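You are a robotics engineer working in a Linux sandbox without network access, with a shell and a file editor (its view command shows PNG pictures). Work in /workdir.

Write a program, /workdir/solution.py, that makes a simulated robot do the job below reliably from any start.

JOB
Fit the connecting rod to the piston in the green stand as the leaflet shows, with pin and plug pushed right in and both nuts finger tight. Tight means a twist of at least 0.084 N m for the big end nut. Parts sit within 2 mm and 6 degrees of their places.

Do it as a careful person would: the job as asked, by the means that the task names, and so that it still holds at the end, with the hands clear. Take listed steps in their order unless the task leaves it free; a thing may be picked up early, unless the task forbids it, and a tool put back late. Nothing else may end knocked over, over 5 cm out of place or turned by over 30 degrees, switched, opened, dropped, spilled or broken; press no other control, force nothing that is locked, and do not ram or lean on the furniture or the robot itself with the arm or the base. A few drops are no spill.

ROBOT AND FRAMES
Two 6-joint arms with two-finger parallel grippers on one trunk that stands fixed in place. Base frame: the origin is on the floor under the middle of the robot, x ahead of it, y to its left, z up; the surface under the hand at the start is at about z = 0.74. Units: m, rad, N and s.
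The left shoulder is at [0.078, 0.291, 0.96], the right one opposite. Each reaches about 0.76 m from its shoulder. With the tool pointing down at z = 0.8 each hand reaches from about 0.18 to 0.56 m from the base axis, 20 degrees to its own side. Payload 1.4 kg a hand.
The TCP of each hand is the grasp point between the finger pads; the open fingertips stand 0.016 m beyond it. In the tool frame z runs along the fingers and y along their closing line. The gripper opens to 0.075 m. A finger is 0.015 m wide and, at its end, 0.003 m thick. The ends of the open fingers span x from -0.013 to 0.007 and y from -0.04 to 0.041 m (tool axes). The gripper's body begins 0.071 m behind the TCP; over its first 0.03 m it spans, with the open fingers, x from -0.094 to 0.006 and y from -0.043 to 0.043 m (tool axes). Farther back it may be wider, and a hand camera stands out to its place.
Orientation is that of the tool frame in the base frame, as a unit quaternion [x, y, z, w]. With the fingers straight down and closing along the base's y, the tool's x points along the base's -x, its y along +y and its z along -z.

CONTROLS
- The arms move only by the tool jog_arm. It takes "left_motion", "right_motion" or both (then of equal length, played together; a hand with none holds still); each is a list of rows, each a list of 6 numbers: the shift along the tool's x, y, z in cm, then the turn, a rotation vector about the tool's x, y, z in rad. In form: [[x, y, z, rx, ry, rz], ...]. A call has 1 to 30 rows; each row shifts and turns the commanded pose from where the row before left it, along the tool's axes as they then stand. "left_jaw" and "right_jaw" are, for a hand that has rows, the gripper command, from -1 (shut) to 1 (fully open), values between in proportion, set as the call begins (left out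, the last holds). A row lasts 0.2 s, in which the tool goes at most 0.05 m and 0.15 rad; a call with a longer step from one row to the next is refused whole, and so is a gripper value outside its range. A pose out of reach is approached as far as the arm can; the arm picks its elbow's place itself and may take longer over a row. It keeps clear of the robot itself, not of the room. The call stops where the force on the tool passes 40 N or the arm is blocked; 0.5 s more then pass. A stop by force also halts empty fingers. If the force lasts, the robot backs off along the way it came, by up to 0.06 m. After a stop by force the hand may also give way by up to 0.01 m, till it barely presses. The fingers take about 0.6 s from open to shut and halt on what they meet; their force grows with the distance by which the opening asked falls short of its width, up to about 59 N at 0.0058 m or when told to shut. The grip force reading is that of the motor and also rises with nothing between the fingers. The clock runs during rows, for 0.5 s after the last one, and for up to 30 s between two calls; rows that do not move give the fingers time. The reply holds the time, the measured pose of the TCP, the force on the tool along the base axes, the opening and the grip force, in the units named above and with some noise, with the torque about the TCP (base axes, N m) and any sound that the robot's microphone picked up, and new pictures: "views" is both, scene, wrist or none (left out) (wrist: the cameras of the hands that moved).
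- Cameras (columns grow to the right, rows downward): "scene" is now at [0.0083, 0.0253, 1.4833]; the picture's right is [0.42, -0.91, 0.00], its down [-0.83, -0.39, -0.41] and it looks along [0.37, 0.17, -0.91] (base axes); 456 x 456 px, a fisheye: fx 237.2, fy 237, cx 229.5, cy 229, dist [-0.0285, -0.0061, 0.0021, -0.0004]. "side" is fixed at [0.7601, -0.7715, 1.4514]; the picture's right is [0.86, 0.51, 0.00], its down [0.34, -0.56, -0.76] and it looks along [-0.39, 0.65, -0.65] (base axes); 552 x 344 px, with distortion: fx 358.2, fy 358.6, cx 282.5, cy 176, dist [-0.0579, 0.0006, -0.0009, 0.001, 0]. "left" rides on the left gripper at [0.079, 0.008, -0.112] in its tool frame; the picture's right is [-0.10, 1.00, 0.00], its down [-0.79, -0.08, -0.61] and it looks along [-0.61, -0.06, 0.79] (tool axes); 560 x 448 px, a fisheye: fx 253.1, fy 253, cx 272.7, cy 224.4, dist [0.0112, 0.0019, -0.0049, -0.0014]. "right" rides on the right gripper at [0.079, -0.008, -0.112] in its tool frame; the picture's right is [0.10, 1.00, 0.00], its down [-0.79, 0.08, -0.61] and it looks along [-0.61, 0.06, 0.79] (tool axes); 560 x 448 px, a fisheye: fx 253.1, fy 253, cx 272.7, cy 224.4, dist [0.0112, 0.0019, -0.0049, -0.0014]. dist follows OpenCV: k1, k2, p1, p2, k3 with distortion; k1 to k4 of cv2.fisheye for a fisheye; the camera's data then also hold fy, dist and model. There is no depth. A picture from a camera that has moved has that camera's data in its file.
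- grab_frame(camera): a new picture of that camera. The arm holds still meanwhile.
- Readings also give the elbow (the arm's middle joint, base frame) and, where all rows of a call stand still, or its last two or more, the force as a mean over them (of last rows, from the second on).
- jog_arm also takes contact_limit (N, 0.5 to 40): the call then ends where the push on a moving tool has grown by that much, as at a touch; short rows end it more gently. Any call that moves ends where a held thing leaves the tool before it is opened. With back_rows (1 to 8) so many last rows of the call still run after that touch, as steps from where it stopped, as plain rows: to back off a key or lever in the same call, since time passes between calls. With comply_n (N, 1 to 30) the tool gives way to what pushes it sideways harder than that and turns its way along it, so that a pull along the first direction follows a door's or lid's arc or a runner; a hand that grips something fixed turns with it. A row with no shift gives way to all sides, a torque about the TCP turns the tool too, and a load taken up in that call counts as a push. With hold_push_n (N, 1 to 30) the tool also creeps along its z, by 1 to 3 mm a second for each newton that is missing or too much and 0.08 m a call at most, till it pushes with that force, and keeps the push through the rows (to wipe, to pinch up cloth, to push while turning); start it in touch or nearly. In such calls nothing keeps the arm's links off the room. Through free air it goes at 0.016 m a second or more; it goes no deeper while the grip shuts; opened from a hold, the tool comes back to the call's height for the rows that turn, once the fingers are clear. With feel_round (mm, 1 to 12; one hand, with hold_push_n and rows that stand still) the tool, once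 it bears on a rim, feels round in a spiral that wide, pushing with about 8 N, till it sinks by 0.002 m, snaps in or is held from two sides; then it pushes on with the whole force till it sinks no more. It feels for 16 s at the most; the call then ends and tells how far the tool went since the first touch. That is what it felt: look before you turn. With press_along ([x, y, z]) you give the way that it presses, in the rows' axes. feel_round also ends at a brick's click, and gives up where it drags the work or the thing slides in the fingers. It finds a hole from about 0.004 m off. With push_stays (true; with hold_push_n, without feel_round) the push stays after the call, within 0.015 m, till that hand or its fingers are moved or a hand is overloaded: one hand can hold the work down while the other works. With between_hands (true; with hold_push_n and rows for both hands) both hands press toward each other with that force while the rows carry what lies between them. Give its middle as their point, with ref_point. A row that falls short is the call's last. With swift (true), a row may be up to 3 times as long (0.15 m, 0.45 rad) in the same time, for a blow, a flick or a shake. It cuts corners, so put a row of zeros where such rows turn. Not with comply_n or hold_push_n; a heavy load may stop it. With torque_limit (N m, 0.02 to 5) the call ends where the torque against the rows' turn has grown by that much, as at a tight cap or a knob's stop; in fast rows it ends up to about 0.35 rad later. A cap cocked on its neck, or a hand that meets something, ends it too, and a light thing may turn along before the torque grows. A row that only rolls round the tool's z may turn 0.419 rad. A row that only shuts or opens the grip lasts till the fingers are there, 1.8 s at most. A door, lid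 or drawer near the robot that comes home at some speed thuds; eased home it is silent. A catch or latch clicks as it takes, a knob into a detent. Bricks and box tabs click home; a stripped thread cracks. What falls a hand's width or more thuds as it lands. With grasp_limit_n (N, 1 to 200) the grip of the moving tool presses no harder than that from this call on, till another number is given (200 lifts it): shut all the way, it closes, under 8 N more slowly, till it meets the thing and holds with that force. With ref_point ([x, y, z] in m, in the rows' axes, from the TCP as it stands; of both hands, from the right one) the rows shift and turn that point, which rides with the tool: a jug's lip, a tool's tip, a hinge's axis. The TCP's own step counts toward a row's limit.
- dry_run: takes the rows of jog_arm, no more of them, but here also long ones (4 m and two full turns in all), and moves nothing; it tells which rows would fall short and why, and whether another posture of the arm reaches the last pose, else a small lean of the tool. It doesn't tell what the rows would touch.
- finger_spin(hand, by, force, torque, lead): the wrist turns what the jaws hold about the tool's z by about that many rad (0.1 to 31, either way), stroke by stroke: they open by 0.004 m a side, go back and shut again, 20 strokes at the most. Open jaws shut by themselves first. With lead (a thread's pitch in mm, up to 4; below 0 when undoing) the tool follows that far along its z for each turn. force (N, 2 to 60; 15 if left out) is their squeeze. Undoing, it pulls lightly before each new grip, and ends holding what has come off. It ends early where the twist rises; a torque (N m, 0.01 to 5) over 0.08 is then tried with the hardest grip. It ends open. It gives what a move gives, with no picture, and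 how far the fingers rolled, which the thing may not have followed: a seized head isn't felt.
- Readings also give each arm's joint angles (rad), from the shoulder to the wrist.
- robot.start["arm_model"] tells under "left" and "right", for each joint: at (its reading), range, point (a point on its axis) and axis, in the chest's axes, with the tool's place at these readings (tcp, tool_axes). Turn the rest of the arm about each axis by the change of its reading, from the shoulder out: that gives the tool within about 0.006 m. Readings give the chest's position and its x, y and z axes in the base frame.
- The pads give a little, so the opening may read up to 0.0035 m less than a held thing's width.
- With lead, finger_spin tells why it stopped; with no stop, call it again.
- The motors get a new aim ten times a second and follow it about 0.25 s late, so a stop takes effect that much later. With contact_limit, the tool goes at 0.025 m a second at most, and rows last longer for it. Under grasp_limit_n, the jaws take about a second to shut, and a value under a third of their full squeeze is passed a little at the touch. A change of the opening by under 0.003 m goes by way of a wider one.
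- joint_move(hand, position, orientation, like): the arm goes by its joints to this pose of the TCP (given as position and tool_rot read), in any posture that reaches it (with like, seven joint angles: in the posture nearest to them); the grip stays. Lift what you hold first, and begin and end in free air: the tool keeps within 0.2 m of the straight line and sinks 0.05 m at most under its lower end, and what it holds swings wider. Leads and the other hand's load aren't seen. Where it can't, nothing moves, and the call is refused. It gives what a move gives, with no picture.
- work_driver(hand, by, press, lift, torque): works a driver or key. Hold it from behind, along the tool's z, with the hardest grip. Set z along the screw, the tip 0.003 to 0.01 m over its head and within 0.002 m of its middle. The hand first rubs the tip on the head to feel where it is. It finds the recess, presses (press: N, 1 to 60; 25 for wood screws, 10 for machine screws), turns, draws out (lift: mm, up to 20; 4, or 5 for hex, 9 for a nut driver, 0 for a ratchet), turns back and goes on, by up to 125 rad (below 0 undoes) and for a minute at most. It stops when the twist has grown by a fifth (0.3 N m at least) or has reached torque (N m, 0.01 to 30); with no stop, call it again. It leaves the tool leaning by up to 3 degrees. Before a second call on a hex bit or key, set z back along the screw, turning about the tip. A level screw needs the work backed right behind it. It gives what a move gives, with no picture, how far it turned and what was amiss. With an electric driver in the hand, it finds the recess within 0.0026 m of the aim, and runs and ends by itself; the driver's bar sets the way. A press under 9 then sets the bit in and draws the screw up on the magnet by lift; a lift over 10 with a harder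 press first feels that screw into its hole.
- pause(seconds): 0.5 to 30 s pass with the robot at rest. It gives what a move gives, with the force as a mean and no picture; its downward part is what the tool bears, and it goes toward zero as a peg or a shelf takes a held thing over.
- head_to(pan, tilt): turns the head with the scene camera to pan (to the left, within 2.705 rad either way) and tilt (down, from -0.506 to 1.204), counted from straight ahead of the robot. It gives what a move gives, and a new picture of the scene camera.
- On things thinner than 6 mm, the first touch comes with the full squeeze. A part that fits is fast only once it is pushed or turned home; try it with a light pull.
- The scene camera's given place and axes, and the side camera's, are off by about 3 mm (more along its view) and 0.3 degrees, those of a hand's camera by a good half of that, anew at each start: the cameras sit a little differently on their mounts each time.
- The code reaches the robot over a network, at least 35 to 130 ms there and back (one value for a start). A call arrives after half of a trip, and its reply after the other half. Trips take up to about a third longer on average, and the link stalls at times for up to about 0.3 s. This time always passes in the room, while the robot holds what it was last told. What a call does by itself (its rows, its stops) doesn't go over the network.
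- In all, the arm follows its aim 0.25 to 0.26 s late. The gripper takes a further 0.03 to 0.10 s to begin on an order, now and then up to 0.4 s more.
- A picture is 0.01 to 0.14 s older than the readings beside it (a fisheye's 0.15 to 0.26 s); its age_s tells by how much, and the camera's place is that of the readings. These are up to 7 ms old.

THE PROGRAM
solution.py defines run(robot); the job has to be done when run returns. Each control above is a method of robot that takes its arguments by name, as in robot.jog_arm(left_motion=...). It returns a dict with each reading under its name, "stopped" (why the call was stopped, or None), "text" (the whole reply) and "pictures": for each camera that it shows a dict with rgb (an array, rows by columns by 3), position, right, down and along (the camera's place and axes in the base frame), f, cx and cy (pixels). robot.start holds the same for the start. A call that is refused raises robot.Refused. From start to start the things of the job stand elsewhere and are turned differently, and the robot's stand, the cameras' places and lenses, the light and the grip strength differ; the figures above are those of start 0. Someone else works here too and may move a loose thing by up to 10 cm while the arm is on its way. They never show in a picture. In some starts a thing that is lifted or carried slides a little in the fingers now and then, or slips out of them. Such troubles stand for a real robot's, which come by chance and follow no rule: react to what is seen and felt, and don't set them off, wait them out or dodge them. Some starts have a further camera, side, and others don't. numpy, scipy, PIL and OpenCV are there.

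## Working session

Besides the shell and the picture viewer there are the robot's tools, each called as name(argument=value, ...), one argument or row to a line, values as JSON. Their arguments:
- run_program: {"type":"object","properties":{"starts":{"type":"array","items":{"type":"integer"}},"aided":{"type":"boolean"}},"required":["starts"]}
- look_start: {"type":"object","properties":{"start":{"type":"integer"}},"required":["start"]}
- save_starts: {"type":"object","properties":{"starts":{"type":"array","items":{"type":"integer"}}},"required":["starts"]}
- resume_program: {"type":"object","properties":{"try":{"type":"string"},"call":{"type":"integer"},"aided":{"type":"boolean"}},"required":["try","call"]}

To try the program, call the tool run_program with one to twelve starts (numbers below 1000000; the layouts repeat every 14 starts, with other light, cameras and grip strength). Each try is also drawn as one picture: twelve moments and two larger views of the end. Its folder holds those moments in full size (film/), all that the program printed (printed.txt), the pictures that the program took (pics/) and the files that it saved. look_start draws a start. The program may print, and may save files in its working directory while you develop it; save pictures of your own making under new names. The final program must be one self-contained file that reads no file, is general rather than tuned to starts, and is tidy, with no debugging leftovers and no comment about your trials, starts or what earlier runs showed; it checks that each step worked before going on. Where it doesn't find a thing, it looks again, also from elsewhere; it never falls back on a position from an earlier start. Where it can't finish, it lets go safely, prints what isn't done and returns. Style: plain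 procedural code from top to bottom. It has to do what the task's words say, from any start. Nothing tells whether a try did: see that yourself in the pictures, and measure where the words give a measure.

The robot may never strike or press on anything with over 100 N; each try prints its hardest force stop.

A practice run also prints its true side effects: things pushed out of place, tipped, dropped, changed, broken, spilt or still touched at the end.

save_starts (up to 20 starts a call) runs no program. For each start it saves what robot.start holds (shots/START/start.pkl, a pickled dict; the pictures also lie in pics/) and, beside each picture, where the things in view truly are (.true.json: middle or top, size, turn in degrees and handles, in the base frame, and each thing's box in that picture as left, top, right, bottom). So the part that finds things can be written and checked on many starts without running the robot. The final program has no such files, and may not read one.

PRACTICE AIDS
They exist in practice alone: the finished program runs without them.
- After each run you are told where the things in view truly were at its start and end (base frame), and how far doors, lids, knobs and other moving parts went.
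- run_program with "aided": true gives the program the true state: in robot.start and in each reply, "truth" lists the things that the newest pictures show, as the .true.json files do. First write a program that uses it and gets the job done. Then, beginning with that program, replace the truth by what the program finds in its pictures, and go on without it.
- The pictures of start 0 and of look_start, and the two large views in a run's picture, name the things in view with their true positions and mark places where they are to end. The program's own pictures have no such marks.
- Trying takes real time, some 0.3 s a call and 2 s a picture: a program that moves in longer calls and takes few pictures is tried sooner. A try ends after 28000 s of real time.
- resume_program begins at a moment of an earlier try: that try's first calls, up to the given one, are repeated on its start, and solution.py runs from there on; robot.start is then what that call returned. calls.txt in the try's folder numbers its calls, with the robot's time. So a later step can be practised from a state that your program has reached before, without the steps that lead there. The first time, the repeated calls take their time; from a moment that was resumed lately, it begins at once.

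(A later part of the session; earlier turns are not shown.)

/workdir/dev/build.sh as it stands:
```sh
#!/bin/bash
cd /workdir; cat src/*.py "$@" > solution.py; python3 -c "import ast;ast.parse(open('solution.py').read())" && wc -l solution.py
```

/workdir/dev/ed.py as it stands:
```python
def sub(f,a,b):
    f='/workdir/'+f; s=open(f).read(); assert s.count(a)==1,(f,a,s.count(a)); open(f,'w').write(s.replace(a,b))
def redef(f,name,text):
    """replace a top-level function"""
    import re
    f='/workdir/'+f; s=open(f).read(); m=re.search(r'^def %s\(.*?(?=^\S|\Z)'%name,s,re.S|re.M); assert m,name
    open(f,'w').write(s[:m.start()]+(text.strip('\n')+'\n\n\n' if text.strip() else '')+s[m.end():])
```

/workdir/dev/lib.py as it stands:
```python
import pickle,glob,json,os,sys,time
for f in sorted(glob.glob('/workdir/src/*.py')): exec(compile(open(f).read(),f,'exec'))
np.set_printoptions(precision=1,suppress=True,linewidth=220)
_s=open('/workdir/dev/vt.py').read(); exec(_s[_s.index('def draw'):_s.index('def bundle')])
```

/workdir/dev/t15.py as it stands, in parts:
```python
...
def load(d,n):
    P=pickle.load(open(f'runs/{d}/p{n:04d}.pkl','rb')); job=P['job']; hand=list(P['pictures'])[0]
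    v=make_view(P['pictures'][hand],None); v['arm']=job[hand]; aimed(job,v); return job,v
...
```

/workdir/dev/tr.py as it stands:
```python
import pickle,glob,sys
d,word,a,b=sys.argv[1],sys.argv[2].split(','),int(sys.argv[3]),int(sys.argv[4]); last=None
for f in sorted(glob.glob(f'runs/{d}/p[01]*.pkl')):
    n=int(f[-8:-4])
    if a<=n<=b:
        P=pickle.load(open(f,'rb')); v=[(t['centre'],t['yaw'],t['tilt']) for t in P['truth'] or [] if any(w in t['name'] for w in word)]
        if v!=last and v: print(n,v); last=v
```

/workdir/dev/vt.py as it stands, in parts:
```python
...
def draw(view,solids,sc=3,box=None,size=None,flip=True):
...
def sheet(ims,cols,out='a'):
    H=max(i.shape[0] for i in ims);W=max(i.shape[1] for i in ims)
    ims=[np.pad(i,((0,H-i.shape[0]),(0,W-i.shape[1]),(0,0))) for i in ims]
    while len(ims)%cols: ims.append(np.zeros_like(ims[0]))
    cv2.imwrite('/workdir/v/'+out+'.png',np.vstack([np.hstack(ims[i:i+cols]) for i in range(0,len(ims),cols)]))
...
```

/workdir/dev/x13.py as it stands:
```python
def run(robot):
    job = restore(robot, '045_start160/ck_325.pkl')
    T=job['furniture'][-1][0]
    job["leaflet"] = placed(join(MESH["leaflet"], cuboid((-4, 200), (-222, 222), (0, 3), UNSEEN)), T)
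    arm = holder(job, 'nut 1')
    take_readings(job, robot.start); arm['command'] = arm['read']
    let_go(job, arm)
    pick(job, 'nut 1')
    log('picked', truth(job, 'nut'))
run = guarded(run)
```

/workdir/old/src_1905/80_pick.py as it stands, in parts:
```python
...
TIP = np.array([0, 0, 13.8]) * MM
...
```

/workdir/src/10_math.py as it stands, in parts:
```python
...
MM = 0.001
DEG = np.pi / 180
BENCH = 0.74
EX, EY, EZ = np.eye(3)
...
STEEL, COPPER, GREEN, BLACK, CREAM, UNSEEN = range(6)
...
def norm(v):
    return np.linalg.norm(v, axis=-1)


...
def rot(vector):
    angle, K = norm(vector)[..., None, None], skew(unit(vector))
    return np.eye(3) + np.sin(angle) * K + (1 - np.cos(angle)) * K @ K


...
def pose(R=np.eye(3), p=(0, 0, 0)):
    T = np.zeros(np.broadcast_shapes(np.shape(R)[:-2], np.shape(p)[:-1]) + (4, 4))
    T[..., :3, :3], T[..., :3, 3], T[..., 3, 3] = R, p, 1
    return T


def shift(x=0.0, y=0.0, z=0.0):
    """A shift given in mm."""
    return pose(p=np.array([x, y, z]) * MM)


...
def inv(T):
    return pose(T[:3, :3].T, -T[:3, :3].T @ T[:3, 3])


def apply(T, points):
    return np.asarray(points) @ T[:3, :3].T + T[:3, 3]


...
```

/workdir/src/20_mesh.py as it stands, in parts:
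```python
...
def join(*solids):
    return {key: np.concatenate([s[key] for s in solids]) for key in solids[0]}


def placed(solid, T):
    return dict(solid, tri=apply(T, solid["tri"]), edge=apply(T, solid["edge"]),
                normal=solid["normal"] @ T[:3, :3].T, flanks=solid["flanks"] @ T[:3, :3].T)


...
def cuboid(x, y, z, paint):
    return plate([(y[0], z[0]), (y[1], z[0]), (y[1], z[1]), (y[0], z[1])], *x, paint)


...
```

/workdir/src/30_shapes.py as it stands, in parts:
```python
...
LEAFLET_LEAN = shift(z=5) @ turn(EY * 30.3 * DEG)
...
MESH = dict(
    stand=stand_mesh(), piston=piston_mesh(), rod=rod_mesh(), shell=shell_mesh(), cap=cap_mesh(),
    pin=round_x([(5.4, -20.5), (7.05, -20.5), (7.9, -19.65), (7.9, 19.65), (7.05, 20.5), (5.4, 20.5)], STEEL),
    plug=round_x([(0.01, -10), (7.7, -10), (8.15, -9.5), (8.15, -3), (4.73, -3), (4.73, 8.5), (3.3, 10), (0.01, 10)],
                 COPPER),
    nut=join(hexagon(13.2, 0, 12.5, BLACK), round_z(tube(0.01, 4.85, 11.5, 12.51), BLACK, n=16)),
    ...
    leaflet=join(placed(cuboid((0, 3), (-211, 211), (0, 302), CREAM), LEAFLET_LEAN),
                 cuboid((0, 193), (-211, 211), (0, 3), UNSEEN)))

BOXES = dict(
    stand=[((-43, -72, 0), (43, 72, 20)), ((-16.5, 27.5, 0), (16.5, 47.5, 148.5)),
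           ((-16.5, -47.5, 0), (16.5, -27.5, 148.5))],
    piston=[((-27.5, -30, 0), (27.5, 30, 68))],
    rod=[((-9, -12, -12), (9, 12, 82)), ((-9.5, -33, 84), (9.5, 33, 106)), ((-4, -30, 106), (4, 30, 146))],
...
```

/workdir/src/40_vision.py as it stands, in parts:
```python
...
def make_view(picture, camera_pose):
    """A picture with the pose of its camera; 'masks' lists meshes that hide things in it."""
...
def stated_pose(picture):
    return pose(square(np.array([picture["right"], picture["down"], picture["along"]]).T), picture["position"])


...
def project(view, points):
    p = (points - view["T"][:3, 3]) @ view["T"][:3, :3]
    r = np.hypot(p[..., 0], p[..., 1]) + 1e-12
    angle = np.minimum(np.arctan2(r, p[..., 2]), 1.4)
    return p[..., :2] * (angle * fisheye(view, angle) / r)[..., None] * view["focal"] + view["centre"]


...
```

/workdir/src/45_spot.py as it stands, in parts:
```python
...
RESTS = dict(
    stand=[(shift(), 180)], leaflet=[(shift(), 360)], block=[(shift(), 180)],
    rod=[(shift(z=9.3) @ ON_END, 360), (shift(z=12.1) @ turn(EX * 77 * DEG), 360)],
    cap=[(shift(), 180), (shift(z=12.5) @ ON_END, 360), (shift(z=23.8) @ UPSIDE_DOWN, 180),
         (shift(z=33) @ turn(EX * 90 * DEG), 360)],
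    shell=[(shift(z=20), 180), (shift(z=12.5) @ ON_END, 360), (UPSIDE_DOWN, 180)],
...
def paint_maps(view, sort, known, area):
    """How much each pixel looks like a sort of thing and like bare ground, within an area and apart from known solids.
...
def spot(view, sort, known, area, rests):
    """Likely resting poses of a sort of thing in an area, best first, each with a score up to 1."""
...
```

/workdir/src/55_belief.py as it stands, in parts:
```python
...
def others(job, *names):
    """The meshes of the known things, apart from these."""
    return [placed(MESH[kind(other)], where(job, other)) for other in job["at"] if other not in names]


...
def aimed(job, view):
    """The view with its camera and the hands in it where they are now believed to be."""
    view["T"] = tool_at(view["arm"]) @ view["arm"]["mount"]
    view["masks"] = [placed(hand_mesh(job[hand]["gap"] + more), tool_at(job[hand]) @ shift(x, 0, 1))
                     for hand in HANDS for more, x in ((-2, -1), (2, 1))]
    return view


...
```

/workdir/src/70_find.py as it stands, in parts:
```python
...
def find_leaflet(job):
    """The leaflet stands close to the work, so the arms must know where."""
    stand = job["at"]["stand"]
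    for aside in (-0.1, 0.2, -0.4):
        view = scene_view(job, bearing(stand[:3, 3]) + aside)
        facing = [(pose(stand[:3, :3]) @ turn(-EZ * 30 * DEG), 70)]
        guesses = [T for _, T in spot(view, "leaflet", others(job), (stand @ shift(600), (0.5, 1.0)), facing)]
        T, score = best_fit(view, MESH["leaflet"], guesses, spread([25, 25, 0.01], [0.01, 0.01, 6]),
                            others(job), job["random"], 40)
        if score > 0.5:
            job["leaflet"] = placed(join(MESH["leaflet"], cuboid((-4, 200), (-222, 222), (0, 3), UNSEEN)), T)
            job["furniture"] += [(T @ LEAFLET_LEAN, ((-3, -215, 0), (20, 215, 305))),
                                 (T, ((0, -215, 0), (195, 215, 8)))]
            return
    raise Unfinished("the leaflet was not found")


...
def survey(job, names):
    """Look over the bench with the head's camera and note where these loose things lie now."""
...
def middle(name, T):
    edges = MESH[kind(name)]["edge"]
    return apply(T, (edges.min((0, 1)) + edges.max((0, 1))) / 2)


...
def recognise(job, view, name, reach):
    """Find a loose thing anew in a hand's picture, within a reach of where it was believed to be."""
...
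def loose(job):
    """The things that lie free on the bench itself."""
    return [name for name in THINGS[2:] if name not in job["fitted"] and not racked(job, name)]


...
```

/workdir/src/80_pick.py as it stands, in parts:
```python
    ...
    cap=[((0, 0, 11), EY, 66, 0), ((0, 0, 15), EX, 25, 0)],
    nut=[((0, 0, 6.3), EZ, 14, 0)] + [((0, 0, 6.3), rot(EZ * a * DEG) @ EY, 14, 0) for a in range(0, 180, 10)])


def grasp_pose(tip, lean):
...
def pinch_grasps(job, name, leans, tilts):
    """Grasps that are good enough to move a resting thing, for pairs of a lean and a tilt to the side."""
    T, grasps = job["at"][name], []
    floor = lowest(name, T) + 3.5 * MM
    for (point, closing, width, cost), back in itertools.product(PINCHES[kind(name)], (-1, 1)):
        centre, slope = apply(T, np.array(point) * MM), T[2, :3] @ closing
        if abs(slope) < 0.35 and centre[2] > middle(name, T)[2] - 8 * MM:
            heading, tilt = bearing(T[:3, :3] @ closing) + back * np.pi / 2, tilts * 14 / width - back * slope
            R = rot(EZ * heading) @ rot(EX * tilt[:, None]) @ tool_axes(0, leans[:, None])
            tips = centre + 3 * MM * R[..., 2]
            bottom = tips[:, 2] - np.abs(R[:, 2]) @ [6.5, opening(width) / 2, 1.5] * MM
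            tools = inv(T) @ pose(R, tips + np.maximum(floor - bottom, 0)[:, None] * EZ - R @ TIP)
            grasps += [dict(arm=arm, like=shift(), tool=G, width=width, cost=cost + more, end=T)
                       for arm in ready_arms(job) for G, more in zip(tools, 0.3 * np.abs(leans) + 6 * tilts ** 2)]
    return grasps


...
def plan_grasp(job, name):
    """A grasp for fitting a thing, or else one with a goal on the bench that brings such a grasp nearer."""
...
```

```bash
cd /workdir; cut -c1-200 runs/046_start160/log.txt; python3 dev/tr.py 046_start160 nut 300 480; cut -c1-150 runs/046_start160/trace.txt | head -50
```

```text
[330 657s 1015s] survey block 2 2 [ 495.8 -152.   740.1]
[330 657s 1016s] survey nut 2 1 1 [ 626.5 -309.2  740. ]
[330 657s 1016s] survey nut 1 0 0 [559.8 -10.7 740. ]
[332 659s 1022s] survey block 2 2 [ 495.8 -152.   740.1]
[332 659s 1022s] survey nut 2 3 2 [ 626.5 -309.2  740. ]
[332 659s 1022s] survey nut 1 1 0 [ 640.9 -442.2  746.5]
[334 664s 1031s]   fit ['nut'] 0.53 [  0.1  -0.3   0.6   0.   -0.  115.4]
[334 664s 1031s]   fit ['nut'] 0.54 [ 0.2 -0.4  0.5  0.  -0.  44.4]
[334 664s 1031s]   fit ['nut'] 0.53 [  0.2  -0.4   0.4   0.   -0.  -26.2]
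[334 664s 1032s] recognise nut 1 1 0.7865458
[334 664s 1032s]   fit ['nut'] 0.76 [ 0.3 -0.9 -0.6  1.3  0.7  1.3]
[336 669s 1040s]   fit ['nut'] 0.44 [  2.3  -2.3   1.3   0.    0.  -59.2]
[336 669s 1040s]   fit ['nut'] 0.42 [  2.6  -2.4   1.    0.    0.  -82.2]
[336 669s 1040s]   fit ['nut'] 0.42 [  2.3  -0.8   1.   -0.    0.  201.8]
[336 669s 1041s] recognise nut 1 1 0.69387925
[336 669s 1041s]   fit ['nut'] 0.68 [-0.2  0.1  0.1  3.  -0.9  1.9]
[336 669s 1042s] plan nut 1 right 2.4 [-0.5 -0.9  0.   0.4] 1.1048519967461095
[339 677s 1053s]   fit ['nut'] 0.47 [ 0.3  1.   1.  -3.8  0.4 -2.3]
[339 677s 1053s]   fit ['nut'] 0.77 [ -1.1   3.4   0.8  -6.9   4.9 -27.8]
[341 681s 1059s]   trim True 1 [-0.7  0.5  0.7]
[342 682s 1061s]   trim True 0 [-0.9  0.9  0.5]
[343 685s 1064s]   shut 0.0 [-5.4 -2.5 -1.8]
[347 694s 1077s] recognise nut 1 1 0
[350 700s 1091s] survey block 2 2 [ 495.8 -152.   740.1]
[350 700s 1091s] survey nut 2 2 2 [ 626.5 -309.2  740. ]
[350 700s 1092s] survey nut 1 0 0 [ 646.7 -460.2  747.6]
[352 705s 1101s]   fit ['nut'] 0.59 [  7.3   6.    2.   -0.   -0.  -73.4]
[352 705s 1101s]   fit ['nut'] 0.59 [ 6.9  6.   2.4 -0.  -0.  -6.6]
[352 705s 1101s]   fit ['nut'] 0.57 [ 6.6  6.   2.4 -0.   0.  77.9]
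[352 705s 1102s]   fit ['nut'] 0.49 [ 3.7  4.5  1.3 -0.  -0.  49.4]
[352 705s 1102s]   fit ['nut'] 0.49 [ -0.2   0.2  -0.1   0.    0.  -10.4]
[352 705s 1102s]   fit ['nut'] 0.47 [ -0.    0.4  -0.1   0.    0.  -65.9]
[352 705s 1102s] recognise nut 1 1 0.50503075
[352 705s 1102s]   fit ['nut'] 0.60 [-0.2  0.1 -0.1 -1.2 -0.8 -0.7]
[352 705s 1102s]   fit ['nut'] 0.60 [-0.1  0.1 -0.2 -1.4 -0.9  0.6]
[354 710s 1109s] recognise nut 1 1 0
[357 717s 1123s] survey block 2 2 [ 495.8 -152.   740.1]
[357 717s 1123s] survey nut 2 2 2 [ 626.5 -309.2  740. ]
[357 717s 1123s] survey nut 1 0 0 [ 657.5 -459.3  740. ]
[359 721s 1132s] recognise nut 1 1 0
[362 727s 1144s] survey block 2 2 [ 495.8 -152.   740.1]
[362 727s 1144s] survey nut 2 2 2 [ 626.5 -309.2  740. ]
[362 727s 1144s] survey nut 1 0 0 [ 657.5 -459.3  740. ]
[364 732s 1155s]   fit ['nut'] 0.84 [ -0.5   4.2  -0.3  -0.   -0.  -95.4]
[364 732s 1155s]   fit ['nut'] 0.82 [  -0.3    4.3   -0.6   -0.    -0.  -169.5]
[364 732s 1155s]   fit ['nut'] 0.84 [  -0.5    4.3   -0.4   -0.    -0.  -269.7]
[364 732s 1156s]   fit ['nut'] 0.55 [  -0.1    7.3    0.8   -0.    -0.  -127.6]
[364 732s 1156s]   fit ['nut'] 0.55 [   0.2    7.3    0.9   -0.    -0.  -203. ]
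[364 732s 1156s]   fit ['nut'] 0.59 [  -0.1    6.7    1.     0.    -0.  -167.6]
[364 732s 1156s] recognise nut 1 1 0.4996306
[364 732s 1156s]   fit ['nut'] 0.76 [ 0.1  0.1 -0.2 -1.   0.6 -4.2]
[366 738s 1168s] recognise nut 1 1 0.72978985
[366 738s 1168s]   fit ['nut'] 0.74 [-0.5 -0.1  0.4 -2.6 -2.9 -2.1]
[366 738s 1168s] plan nut 1 right 1.1 None 1.117479566278742
[368 744s 1178s]   fit ['nut'] 0.79 [-1.5  0.4 -0.1 -1.   4.9 16.4]
[371 747s 1185s]   fit ['nut'] 0.70 [ 0.3 -0.1  0.   0.3 -1.3 -0.5]
[379 758s 1200s]   trim True 7 [-0.2  0.1 -0.2]
[380 758s 1202s]   trim True 0 [-0.4  0.  -0.4]
[381 761s 1206s]   shut 12.200000000000001 [ 0.3 -0.1 -0.1]
[382 764s 1213s] grasp nut 1 right 12.200000000000001 [-0.3  0.   0.1  0.   0.   0. ]
[383 764s 1215s]   fit ['nut'] 0.73 [ 0.2  0.2  1.  -5.3 -2.   1.5]
[383 764s 1215s] picked [([0.658, -0.461, 0.747], 133.0, 90), ([0.632, -0.316, 0.78], 149.0, 1)]
329 [([0.652, -0.457, 0.746], 128.0, 90), ([0.629, -0.317, 0.746], 149.0, 0)]
347 [([0.658, -0.461, 0.747], 133.0, 90), ([0.629, -0.317, 0.746], 149.0, 0)]
383 [([0.658, -0.461, 0.747], 133.0, 90), ([0.632, -0.316, 0.78], 149.0, 1)]
326 j2 r tip 0.5 -11.9 297.3 | dq -2 26 17 -13 -9 -8 | e 1 -26 -19 12 8 7 | g 0.0 2 | F -1 -1 -1
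327 j6 r tip -0.5 -10.3 297.4 | dq 1 -1 1 -1 1 1 | e -0 -1 -4 1 -1 -1 | g 14.1 0 | F 0 -0 -0
328 j26 r tip -333.4 -542.2 240.6 | dq -1448 -455 492 704 101 30 | e -0 3 5 -11 -12 -1 | g 14.1 0 | F -0 2 -1
329 h0 r tip -333.4 -542.3 240.6 | dq 0 0 -0 -0 -0 -2 | e -0 3 5 -11 -12 0 | g 14.1 0 | F -1 1 -1
331 h0 r tip -333.4 -542.3 240.7 | dq -0 0 -0 -0 -0 -2 | e -0 3 5 -11 -12 0 | g 14.1 0 | F -1 1 -2
333 j21 r tip 51.8 -385.6 89.8 | dq 919 1132 -1096 -46 573 1107 | e -0 -4 -35 14 -2 -3 | g 75.1 0 | F 3 0 0
335 j11 r tip 56.7 -434.8 80.5 | dq -170 -250 534 -523 -270 -37 | e 1 5 -16 2 0 3 | g 75.1 0 | F 0 0 -0
337 j23 r tip 82.5 -462.8 38.1 | dq -144 101 69 -318 -777 -2103 | e 1 4 -21 2 -0 -0 | g 30.0 0 | F 2 -1 -1
338 j0 r tip 82.8 -461.8 38.1 | dq 2 -0 0 0 0 0 | e 0 4 -21 2 -0 -0 | g 30.0 0 | F -2 1 1
340 j10 r tip 85.4 -462.8 16.0 | dq 12 38 26 -88 38 29 | e 0 -2 -7 6 -9 0 | g 30.0 0 | F 0 0 -1
341 j2 r tip 83.9 -459.7 15.2 | dq 1 -1 1 9 -11 -1 | e -0 -1 -3 12 -12 0 | g 30.0 0 | F -1 1 -0
342 j2 r tip 83.7 -459.4 14.9 | dq 1 0 -0 1 -1 1 | e -0 -2 -2 -1 1 -1 | g 30.0 0 | F 0 1 -1
343 j5 r tip 87.3 -459.1 19.8 | dq 0 -5 -0 -11 -9 -0 | e -0 3 -2 9 9 -0 | g 0.0 31 | F 0 0 0
344 j6 r tip 87.2 -459.0 19.7 | dq 0 0 -0 0 -1 -0 | e -0 -2 -2 -0 1 0 | g 30.0 0 | F -1 0 -0
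345 j7 r tip 89.9 -460.5 54.2 | dq -1 -62 -21 71 -1 0 | e 0 -1 -1 4 0 -0 | g 30.0 0 | F 2 -1 0
346 j21 r tip 61.1 -467.8 85.5 | dq -39 91 -410 545 350 1810 | e 1 -9 10 -2 -5 -0 | g 75.1 0 | F -2 0 1
348 j21 r tip -331.2 -542.9 238.7 | dq -578 -1048 907 345 98 -805 | e -0 5 -3 2 -3 -2 | g 75.1 0 | F 0 0 1
349 h0 r tip -330.8 -542.6 238.6 | dq 1 0 -0 -0 -1 -1 | e -1 5 -3 2 -3 -2 | g 75.1 0 | F -1 1 -0
351 j21 r tip 46.5 -483.0 101.3 | dq 573 1089 -1082 -79 -416 -1269 | e -1 -7 6 19 -2 -5 | g 75.1 0 | F 3 -1 -0
353 j9 r tip 68.4 -463.5 58.8 | dq 22 44 108 -256 -34 366 | e -0 -12 -0 -3 -3 -0 | g 75.1 0 | F 1 -0 -0
355 j21 r tip -330.9 -543.2 238.4 | dq -592 -1132 974 333 455 904 | e -2 5 -4 4 -7 -3 | g 75.1 0 | F 0 1 -0
356 h0 r tip -330.9 -543.2 238.4 | dq -0 0 -0 -0 -0 0 | e -2 4 -4 4 -7 -3 | g 75.1 0 | F 1 0 -0
358 j17 r tip 56.5 -417.9 106.8 | dq 781 843 -605 -465 330 1117 | e -1 -9 11 -5 -5 1 | g 75.1 0 | F 2 0 1
360 j18 r tip -329.6 -542.5 239.5 | dq -783 -844 602 467 -342 -1121 | e -1 6 -1 2 4 1 | g 75.1 0 | F -1 0 0
361 h0 r tip -329.7 -542.9 239.4 | dq -1 -0 0 -1 -0 -2 | e -0 6 -1 4 4 2 | g 75.1 0 | F 0 0 -0
363 j20 r tip 45.7 -389.8 85.5 | dq 798 1099 -1062 -129 86 231 | e 1 -15 15 11 -5 -3 | g 75.1 0 | F 3 -0 0
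365 j11 r tip 70.5 -312.5 45.4 | dq 133 108 -50 -90 -96 -297 | e 2 -20 4 5 0 -2 | g 75.1 0 | F 1 -0 0
367 j21 r tip 82.7 -360.0 108.0 | dq 80 -143 161 -68 756 1075 | e 2 11 -20 14 2 1 | g 28.9 0 | F -5 0 -0
369 j9 r tip 65.4 -325.9 34.6 | dq 68 26 236 -202 23 68 | e 1 -8 6 -5 -2 -3 | g 28.9 0 | F 2 1 -0
370 j0 r tip 65.3 -324.5 34.7 | dq 2 -1 1 -0 -0 0 | e -0 -7 6 -5 -2 -3 | g 28.9 0 | F 2 0 -1
372 j10 r tip 65.5 -324.1 11.2 | dq 2 38 23 -67 -2 -4 | e -1 0 -4 1 0 2 | g 28.9 0 | F -0 0 0
373 j2 r tip 63.8 -324.7 6.8 | dq 1 8 1 -1 0 0 | e -0 26 -3 1 -0 -0 | g 28.9 0 | F -4 -1 2
374 j2 r tip 63.2 -324.3 6.8 | dq 1 -0 -1 4 0 -0 | e -1 -37 -2 9 -0 0 | g 28.9 0 | F 1 -0 -1
375 j2 r tip 64.8 -324.2 11.3 | dq 1 -8 -1 2 0 0 | e -1 -32 -1 -1 -0 -0 | g 28.9 0 | F 3 1 -1
376 j2 r tip 63.0 -325.4 6.8 | dq -0 8 2 -2 2 0 | e 0 25 -4 2 18 -0 | g 28.9 0 | F -4 -1 2
377 j2 r tip 64.2 -324.4 9.4 | dq 1 -3 -3 3 1 -1 | e -1 -33 1 -2 -1 0 | g 28.9 0 | F 4 1 -1
378 j2 r tip 64.2 -325.0 9.4 | dq 0 -1 2 -2 0 0 | e -0 28 -4 2 -0 -0 | g 28.9 0 | F -1 0 1
379 j2 r tip 63.7 -325.2 8.0 | dq -0 3 -0 0 -0 -0 | e 0 27 -2 -0 0 0 | g 28.9 0 | F -2 -1 2
380 j2 r tip 63.5 -325.1 7.8 | dq -0 0 0 0 0 0 | e 0 -2 -3 -0 -0 -0 | g 28.9 0 | F -2 -0 0
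381 j5 r tip 63.7 -324.3 8.0 | dq 1 -0 -0 -0 0 0 | e -1 -1 -2 0 -0 -0 | g 12.2 28 | F -2 -1 -0
382 j12 r tip 66.9 -325.3 40.9 | dq -3 -57 -21 65 -3 -0 | e 1 -3 -0 6 0 2 | g 12.2 28 | F 1 0 -0
```

```bash
cd /workdir && cat > dev/t20.py <<'E'
exec(open('/workdir/dev/lib.py').read())
log=print
ims=[]
for n in (347,352,354,359):
    P=pickle.load(open('runs/046_start160/p%04d.pkl'%n,'rb')); job=P['job']; hand=list(P['pictures'])[0]
    p=apply(job['at']['stand'],[0.088,-0.461,0.006])
    v=make_view(P['pictures'][hand],None); v['arm']=job[hand]; aimed(job,v); px=project(v,p)
    area=(pose(p=[*middle('nut', job["at"]['nut 1'])[:2], BENCH]), (.16, .16)); known=others(job,'nut 1')+[job['leaflet']]
    print([(round(s,2),np.round((middle('nut',T)-p)[:2]*1e3)) for s,T in spot(v,'nut',known,area,RESTS['nut'])[:3]])
    r=recognise(job,v,'nut 1',0.16); print(n,r,(middle('nut',job['at']['nut 1'])-p)*1e3)
    box=[px[0]-40,px[1]-40,px[0]+40,px[1]+40]
    ims.append(draw(v,[job['leaflet'],placed(MESH['nut'],job['at']['nut 1'])],box=box,size=(360,360),flip=True))
    s,g=paint_maps(v,'nut',known,area)
    ims.append(draw(dict(v,image=np.dstack([s,g,0*s])*255),[job['leaflet']],box=box,size=(360,360),flip=True))
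sheet(ims,4)
E
python3 dev/t20.py
```

```text
[(0.19, array([-6., -5.])), (0.19, array([-7., -4.])), (0.18, array([-3., -8.]))]
recognise nut 1 1 0
347 False [-5.6 -0.3  1.6]
[(0.28, array([ -7., -11.])), (0.28, array([ -8., -11.])), (0.24, array([-4., -6.]))]
recognise nut 1 1 0.50503075
352 True [ 0.4 -3.4  0.2]
[(0.16, array([-13., -13.])), (0.14, array([-11.,  -9.])), (0.14, array([-11., -14.]))]
recognise nut 1 1 0
354 False [ 0.4 -3.4  0.2]
[(0.16, array([-5.,  0.])), (0.15, array([-2., -4.])), (0.14, array([-6.,  3.]))]
recognise nut 1 1 0
359 False [ 0.4 -3.4  0.2]<string>:12: RuntimeWarning: divide by zero encountered in scalar divide
```

View /workdir/v/a.png

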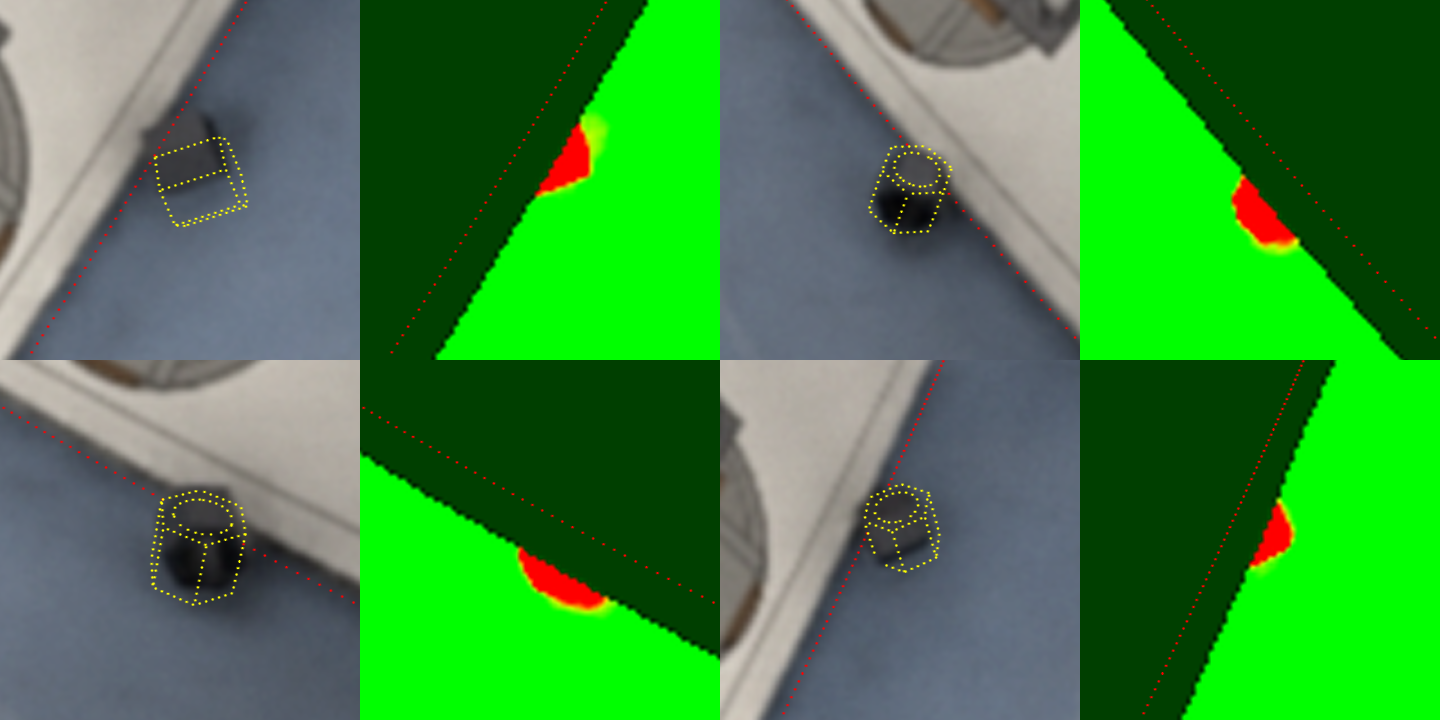

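```bash
cd /workdir && python3 - <<'E'
exec(open('dev/ed.py').read())
sub('src/70_find.py','''            job["leaflet"] = placed(join(MESH["leaflet"], cuboid((-4, 200), (-222, 222), (0, 3), UNSEEN)), T)
''','''            job["leaflet"] = placed(MESH["print"], T)
''')
sub('src/30_shapes.py','''                 cuboid((0, 193), (-211, 211), (0, 3), UNSEEN)))
''','''                 cuboid((0, 193), (-211, 211), (0, 3), UNSEEN)))

# The leaflet without its blank lower margin, in front of which a part may show.
LEAFLET_MASK = join(placed(cuboid((0, 3), (-211, 211), (17, 302), UNSEEN), LEAFLET_LEAN),
                    cuboid((12, 200), (-222, 222), (0, 3), UNSEEN))
''')
sub('src/70_find.py','MESH["print"]','LEAFLET_MASK')
sub('src/80_pick.py','''    nut=[((0, 0, 6.3), EZ, 14, 0)] + [((0, 0, 6.3), rot(EZ * a * DEG) @ EY, 14, 0) for a in range(0, 180, 10)])
''','''    nut=[((0, 0, 6.3), EZ, 14, 0)] + [((0, 0, 6.3), rot(EZ * a * DEG) @ EY, 14, 0) for a in range(0, 180, 10)]
    + [((0, 0, 6.3), rot(EY * a * DEG) @ EZ, 17, 0.6) for a in (-60, -30, 30, 60)])
''')
sub('src/80_pick.py','''            tools = inv(T) @ pose(R, tips + np.maximum(floor - bottom, 0)[:, None] * EZ - R @ TIP)
            grasps += [dict(arm=arm, like=shift(), tool=G, width=width, cost=cost + more, end=T)
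                       for arm in ready_arms(job) for G, more in zip(tools, 0.3 * np.abs(leans) + 6 * tilts ** 2)]
''','''            raised = np.maximum(floor - bottom, 0)
            tools = inv(T) @ pose(R, tips + raised[:, None] * EZ - R @ TIP)
            costs = cost + 0.3 * np.abs(leans) + 6 * tilts ** 2 + 0.5 * np.maximum(raised / MM - 5.5, 0)
            grasps += [dict(arm=arm, like=shift(), tool=G, width=width, cost=total, end=T)
                       for arm in ready_arms(job) for G, total in zip(tools, costs)]
''')
E
cat > dev/t20.py <<'E'
exec(open('/workdir/dev/lib.py').read())
log=print
ims=[]
for n in (334,336,347,352,354,359):
    P=pickle.load(open('runs/046_start160/p%04d.pkl'%n,'rb')); job=P['job']; hand=list(P['pictures'])[0]
    job['leaflet']=placed(LEAFLET_MASK,job['furniture'][-1][0])
    p=apply(job['at']['stand'],[0.088,-0.461,0.006])
    v=make_view(P['pictures'][hand],None); v['arm']=job[hand]; aimed(job,v); px=project(v,p)
    area=(pose(p=[*middle('nut', job["at"]['nut 1'])[:2], BENCH]), (.07, .07)); known=others(job,'nut 1')+[job['leaflet']]
    print([(round(s,2),np.round((middle('nut',T)-p)[:2]*1e3)) for s,T in spot(v,'nut',known,area,RESTS['nut'])[:3]])
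    r=recognise(job,v,'nut 1',0.07); print(n,r,(middle('nut',job['at']['nut 1'])-p)*1e3)
    try: plan=plan_grasp(job,'nut 1'); G=job['at']['nut 1']@plan['like']@plan['tool']; print('tip',(apply(G,TIP)-middle('nut',job['at']['nut 1']))*1e3,G[:3,1],G[:3,2],plan['width'])
    except Unfinished as e: print(e)
    box=[px[0]-40,px[1]-40,px[0]+40,px[1]+40]
    ims.append(draw(v,[job['leaflet'],placed(MESH['nut'],job['at']['nut 1'])][1:],box=box,size=(300,300),flip=True))
    s,g=paint_maps(v,'nut',known,area)
    ims.append(draw(dict(v,image=np.dstack([s,g,0*s])*255+1),[placed(MESH['nut'],job['at']['nut 1'])],box=box,size=(300,300),flip=True))
sheet(ims,4)
E
python3 dev/t20.py
```

```text
[(0.5, array([-9.,  7.])), (0.49, array([-9.,  7.])), (0.49, array([-8.,  5.]))]
recognise nut 1 1 0.7838573
334 True [-8.3  4.9  0.5]
plan nut 1 right 2.3 [-0.6 -0.7 -0.4  0.3] 1.4448289136261658
tip [2.2 0.6 2.7] [-0.2  1.   0. ] [ 0.7  0.2 -0.7] 17
[(0.36, array([-4., -2.])), (0.36, array([-5., -2.])), (0.35, array([-6., -2.]))]
recognise nut 1 1 0.6958413
336 True [-4.  -2.5  0.6]
plan nut 1 right 2.4 [-0.8 -0.3 -0.5  0.3] 1.6001445795381382
tip [2.2 0.5 2.8] [-0.2  1.   0. ] [ 0.7  0.2 -0.7] 17
[(0.31, array([-1., -5.])), (0.31, array([ 0., -5.])), (0.31, array([ 0., -5.]))]
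recognise nut 1 1 0.53626406
347 True [ 2.  -5.5  0.6]
plan nut 1 right 4.3 [-0.7 -0.6 -0.4  0.3] 3.4399908226099347
tip [2.2 0.6 2.7] [-0.3  1.  -0. ] [ 0.7  0.2 -0.7] 17
[(0.45, array([ -3., -10.])), (0.42, array([-1., -6.])), (0.41, array([-0., -9.]))]
recognise nut 1 1 0.7839566
352 True [ 0.8 -3.9  0.5]
plan nut 1 right 3.1 [-0.8 -0.2 -0.5  0.3] 2.2776699995387917
tip [2.2 0.5 2.7] [-0.2  1.  -0. ] [ 0.7  0.2 -0.7] 17
[(0.43, array([-0., -6.])), (0.42, array([-1., -7.])), (0.39, array([ 0., -9.]))]
recognise nut 1 1 0.81687874
354 True [ 3.  -2.5  0.5]
plan nut 1 right 4.9 [-0.6  0.2  0.8  0.5] []
tip [2.4 0.4 4.4] [-0.2  1.  -0.1] [ 0.8  0.1 -0.6] 17
[(0.39, array([ 3., -3.])), (0.38, array([ 3., -3.])), (0.38, array([ 3., -3.]))]
recognise nut 1 1 0.63059556
359 True [ 2.3 -3.4  0.6]
plan nut 1 right 4.7 [-0.7  0.1  0.7  0.5] []
tip [2.2 0.3 4.9] [-0.3  1.  -0.1] [ 0.7  0.1 -0.7] 17
```

View /workdir/v/a.png

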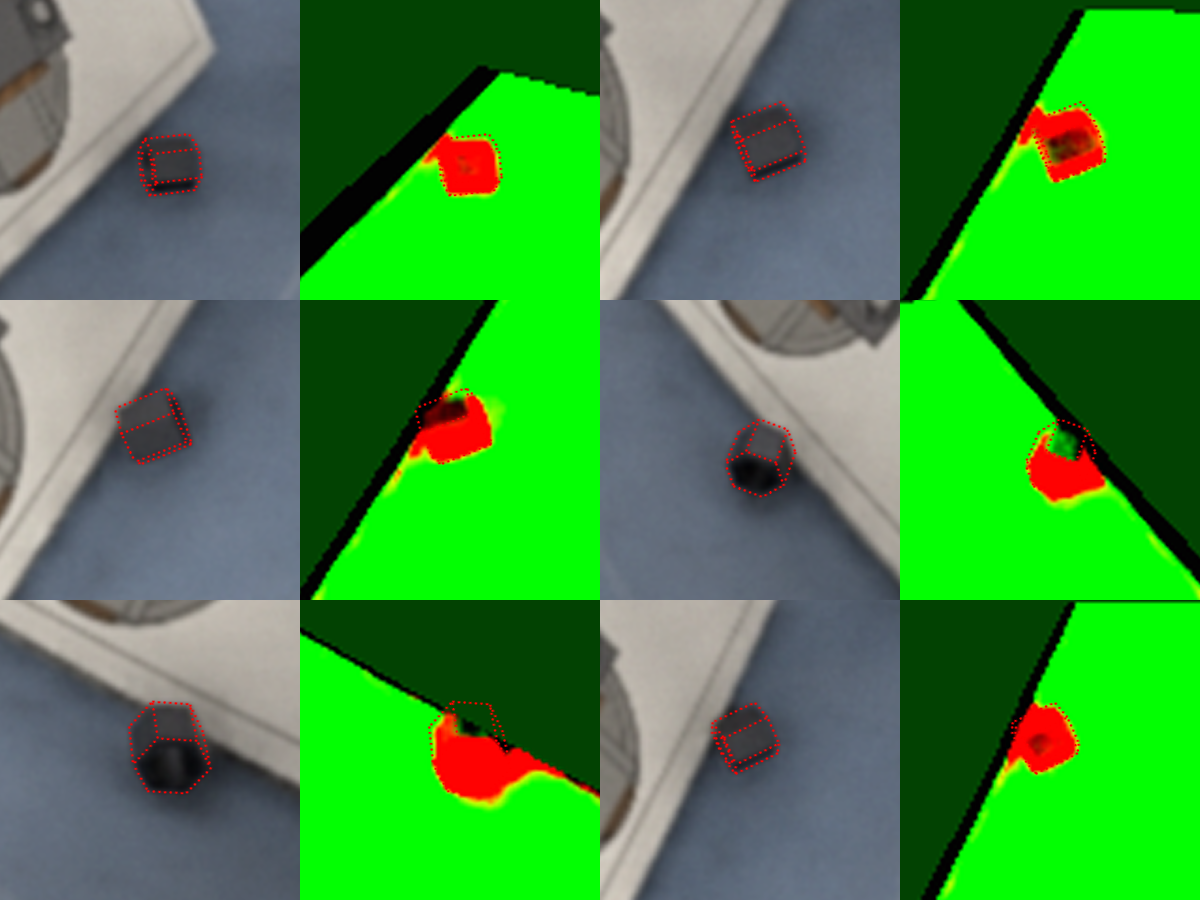

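```bash
cd /workdir && cat > dev/t21.py <<'E'
exec(open('/workdir/dev/lib.py').read())
out=[]
def log(*a): out.append(a[2])
for d in sorted(glob.glob('runs/04[45]_start*')):
    fs=[]
    for f in sorted(glob.glob(d+'/p00[01]*.pkl')):
        P=pickle.load(open(f,'rb'))
        if 'scene' in P['pictures']: fs.append(P)
        else: break
    old=P['job']; job=fs[-1]['job']; pic=fs[-1]['pictures']['scene']; v=make_view(pic,stated_pose(pic))
    job['leaflet']=placed(LEAFLET_MASK,job['furniture'][-1][0]); scene_view=lambda *a:v; out.clear()
    t=time.time(); survey(job,loose(job))
    print(d[-12:],out,[round(norm(middle(n,job['at'][n])-middle(n,old['at'][n]))*1e3) if n in job['at'] and n in old['at'] else None for n in loose(job)],'%.1f'%(time.time()-t))
E
python3 dev/t21.py; sed -i 's/job\["leaflet"\] = .*/job["leaflet"] = placed(LEAFLET_MASK, T)/' dev/x13.py; dev/build.sh dev/practice.py dev/x13.py
```

```text
044_start140 [2, 1, 1, 1, 2, 1] [0, 0, 0, 0, 0, 0] 1.7
044_start141 [2, 1, 1, 1, 2, 1] [0, 0, 0, 0, 0, 0] 1.4
044_start142 [2, 1, 2, 1, 2, 1] [0, 0, 3, 0, 0, 0] 1.5
044_start143 [2, 0, 1, 3, 6, 5] [None, 0, 0, 0, 2, 0] 1.5
044_start144 [2, 1, 1, 1, 4, 3] [0, 0, 0, 0, 3, 0] 1.6
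044_start145 [2, 1, 1, 1, 2, 1] [0, 0, 0, 0, 3, 0] 1.5
044_start146 [2, 1, 2, 2, 2, 1] [0, 3, 0, 156, 156, 0] 1.6
044_start147 [2, 1, 1, 1, 2, 1] [0, 0, 0, 0, 0, 0] 1.6
044_start148 [2, 1, 1, 2, 2, 1] [0, 0, 0, 0, 0, 0] 1.4
044_start149 [2, 1, 1, 2, 2, 1] [0, 0, 0, 0, 2, 0] 1.5
044_start150 [2, 1, 1, 1, 2, 1] [0, 0, 0, 0, 5, 0] 1.2
044_start152 [2, 2, 1, 2, 2, 1] [0, 0, 0, 0, 2, 0] 1.5
045_start153 [2, 1, 1, 1, 2, 1] [0, 14, 0, 0, 0, 0] 1.5
045_start154 [2, 1, 1, 1, 2, 1] [0, 0, 0, 0, 0, 0] 1.7
045_start155 [2, 1, 1, 2, 2, 1] [0, 0, 0, 0, 0, 0] 1.4
045_start156 [2, 1, 2, 1, 2, 1] [0, 1, 0, 0, 0, 0] 1.6
045_start157 [2, 0, 1, 3, 5, 5] [None, 0, 0, 73, 294, 0] 1.7
045_start158 [2, 1, 1, 1, 3, 2] [0, 0, 0, 143, 143, 0] 1.6
045_start159 [2, 1, 1, 1, 2, 1] [0, 0, 0, 0, 0, 0] 1.5
045_start160 [2, 1, 1, 2, 3, 1] [0, 0, 0, 155, 155, 0] 1.4
045_start161 [2, 1, 1, 2, 2, 1] [0, 0, 0, 0, 0, 0] 1.5
045_start162 [2, 1, 1, 2, 2, 1] [0, 13, 2, 0, 0, 0] 1.4
045_start163 [2, 1, 1, 2, 2, 1] [0, 0, 0, 0, 0, 0] 1.4
045_start164 [2, 1, 1, 1, 2, 1] [0, 0, 0, 0, 0, 0] 1.5
2164 solution.py
```

resume_program(
  try="045_start160",
  call=327,
  aided=true,
)

```text
start 160: the program ran to its end; ended at 737 s after 49 calls; force stops 0; side effects: cr nut0 is still touched; picture: runs/047_start160/film.png
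truly, at the start (base frame, m): connecting rod middle [0.565, 0.215, 0.749], turned -83.0 degrees; gudgeon pin middle [0.475, -0.112, 0.758], turned -64.0 degrees; pin plug middle [0.496, -0.152, 0.758], turned -64.0 degrees; bearing shell middle [0.515, -0.25, 0.75], turned 51.0 degrees; rod cap middle [0.469, 0.036, 0.752], turned 44.0 degrees; big end nut middle [0.58, -0.169, 0.746], turned -106.0 degrees; big end nut middle [0.629, -0.317, 0.746], turned 149.0 degrees; engine piston middle [0.57, 0.0, 0.781], turned -90.0 degrees; pin block middle [0.497, -0.156, 0.747], turned -64.0 degrees
truly, at the end (base frame, m): connecting rod middle [0.57, 0.0, 0.852], turned 89.0 degrees; bearing shell middle [0.57, 0.0, 0.881], turned 89.0 degrees; rod cap middle [0.57, 0.0, 0.903], turned 89.0 degrees; big end nut middle [0.344, -0.314, 0.779], turned 164.0 degrees; big end nut middle [0.629, -0.317, 0.746], turned 149.0 degrees; pin block middle [0.498, -0.156, 0.747], turned -64.0 degrees; engine piston middle [0.57, 0.0, 0.781], turned -92.0 degrees; leaflet middle [0.76, -0.319, 0.873], turned -88.0 degrees
```

```bash
cd /workdir && grep -v "  fit\|trim" runs/047_start160/log.txt | cut -c1-160; for d in 044_start143 045_start157; do grep -n "survey\|recognise" runs/$d/log.txt | head -40 | cut -c1-150; done; ls runs/045_start157/p000*; python3 dev/pv.py 045_start157 10 zoom=all size=912x912 cols=1 || true
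```

```text
[330 657s 13s] survey block 2 2 [ 495.8 -152.   740.1]
[330 657s 13s] survey nut 2 2 1 [ 626.5 -309.2  740. ]
[330 657s 13s] survey nut 1 1 0 [ 648.5 -444.5  746.5]
[332 662s 22s] recognise nut 1 1 0.7225051
[334 667s 29s] recognise nut 1 1 0.7923637
[334 667s 29s] plan nut 1 right 2.4 [-0.7 -0.6 -0.4  0.4] 1.5448347314023159
[341 681s 43s]   shut 17.8 [-0.7  0.1  0.3]
[342 684s 47s] grasp nut 1 right 17.8 [ 0.7  0.  -0.3  0.  -0.  -0. ]
[350 701s 72s] recognise nut 1 1 0.8174455
[352 706s 80s] recognise nut 1 1 0.85059094
[352 706s 80s] plan nut 1 right 0.9 None 0.8960104568455395
[372 734s 112s]   shut 12.200000000000001 [-0.1  0.5 -0.2]
[373 737s 115s] grasp nut 1 right 12.200000000000001 [0.1 0.  0.2 0.  0.  0. ]
[374 737s 117s] picked [([0.344, -0.314, 0.779], 164.0, 179), ([0.629, -0.317, 0.746], 149.0, 0)]
1:[10 15s 36s] survey block 2 0 [ 384.8 -407.7  740. ]
2:[10 15s 36s] survey rod 0 0 None
3:[10 15s 36s] survey shell 1 0 [ 493.2 -235.3  760. ]
4:[10 15s 37s] survey cap 3 0 [527.4 -72.6 740. ]
5:[10 15s 37s] survey nut 1 6 0 [ 582.3 -458.8  740. ]
6:[10 15s 37s] survey nut 2 5 0 [ 508.5 -473.4  740. ]
28:[56 116s 201s] survey block 2 2 [ 384.8 -407.7  740. ]
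29:[56 116s 202s] survey rod 1 0 [ 720.1 -269.6  749.3]
30:[56 116s 202s] survey shell 1 1 [ 493.2 -235.3  760. ]
31:[56 116s 202s] survey cap 2 1 [527.4 -72.6 740. ]
32:[56 116s 202s] survey nut 1 4 1 [ 582.3 -458.8  740. ]
33:[56 116s 202s] survey nut 2 3 1 [ 508.5 -473.4  740. ]
34:[58 124s 213s] recognise rod 1 0.6640896
43:[74 159s 259s] recognise rod 1 0.89212215
70:[105 219s 349s] recognise block 1 0.8612593
106:[148 286s 443s] recognise block 1 0.855247
148:[197 360s 550s] recognise shell 1 1.0425669
174:[225 411s 620s] recognise cap 1 0.98079836
201:[254 464s 707s] recognise nut 1 1 0.8890969
320:[396 820s 1327s] recognise nut 2 1 0.90424395
1:[10 17s 34s] survey block 2 0 [ 380.8 -407.8  740. ]
2:[10 17s 35s] survey rod 0 0 None
3:[10 17s 35s] survey shell 1 0 [ 490.4 -236.2  760. ]
4:[10 17s 35s] survey cap 3 0 [524.1 -72.7 740. ]
5:[10 17s 35s] survey nut 1 5 0 [ 574.7 -456.   740. ]
6:[10 17s 35s] survey nut 2 5 0 [ 659.4 -175.7  740. ]
30:[56 121s 193s] survey block 2 2 [ 380.8 -407.8  740. ]
31:[56 121s 195s] survey rod 0 0 None
32:[56 121s 195s] survey shell 1 1 [ 490.4 -236.2  760. ]
33:[56 121s 196s] survey cap 4 1 [524.1 -72.7 740. ]
34:[56 121s 197s] survey nut 1 6 1 [ 574.7 -456.   740. ]
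35:[56 121s 197s] survey nut 2 5 1 [ 659.4 -175.7  740. ]
36:[58 124s 204s] survey block 2 2 [ 380.8 -407.8  740. ]
37:[58 124s 206s] survey rod 0 0 None
38:[58 124s 206s] survey shell 1 1 [ 490.4 -236.2  760. ]
39:[58 124s 207s] survey cap 3 1 [524.1 -72.7 740. ]
40:[58 124s 208s] survey nut 1 6 1 [ 574.7 -456.   740. ]
41:[58 124s 208s] survey nut 2 5 1 [ 659.4 -175.7  740. ]
42:[60 128s 215s] survey block 2 2 [ 380.8 -407.8  740. ]
43:[60 128s 216s] survey rod 1 0 [ 711.6 -270.9  749.3]
44:[60 128s 217s] survey shell 1 1 [ 490.4 -236.2  760. ]
45:[60 128s 217s] survey cap 2 1 [524.1 -72.7 740. ]
46:[60 128s 217s] survey nut 1 3 1 [ 574.7 -456.   740. ]
47:[60 128s 218s] survey nut 2 2 0 [ 501.8 -473.   740. ]
54:[62 136s 245s] recognise rod 1 0.548788
63:[64 150s 267s] recognise rod 1 0.38349015
67:[67 171s 288s] recognise rod 1 0.79018104
75:[70 186s 315s] recognise rod 1 0.5486283
90:[87 231s 375s] recognise rod 2 0.8567259
97:[89 241s 393s] recognise rod 2 0.84386384
128:[127 314s 499s] recognise block 1 0.8242855
175:[183 402s 615s] recognise block 1 0.40627506
176:[185 406s 621s] recognise block 1 0.803574
221:[242 494s 749s] recognise shell 1 1.0318786
251:[272 552s 837s] recognise cap 1 0.78359014
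280:[305 611s 947s] recognise nut 1 1 0.8159303
425:[459 1010s 1646s] recognise nut 2 1 0.8348415
runs/045_start157/p0005.pkl
runs/045_start157/p0006.pkl
runs/045_start157/p0007.pkl
runs/045_start157/p0008.pkl
runs/045_start157/p0009.pkl
```

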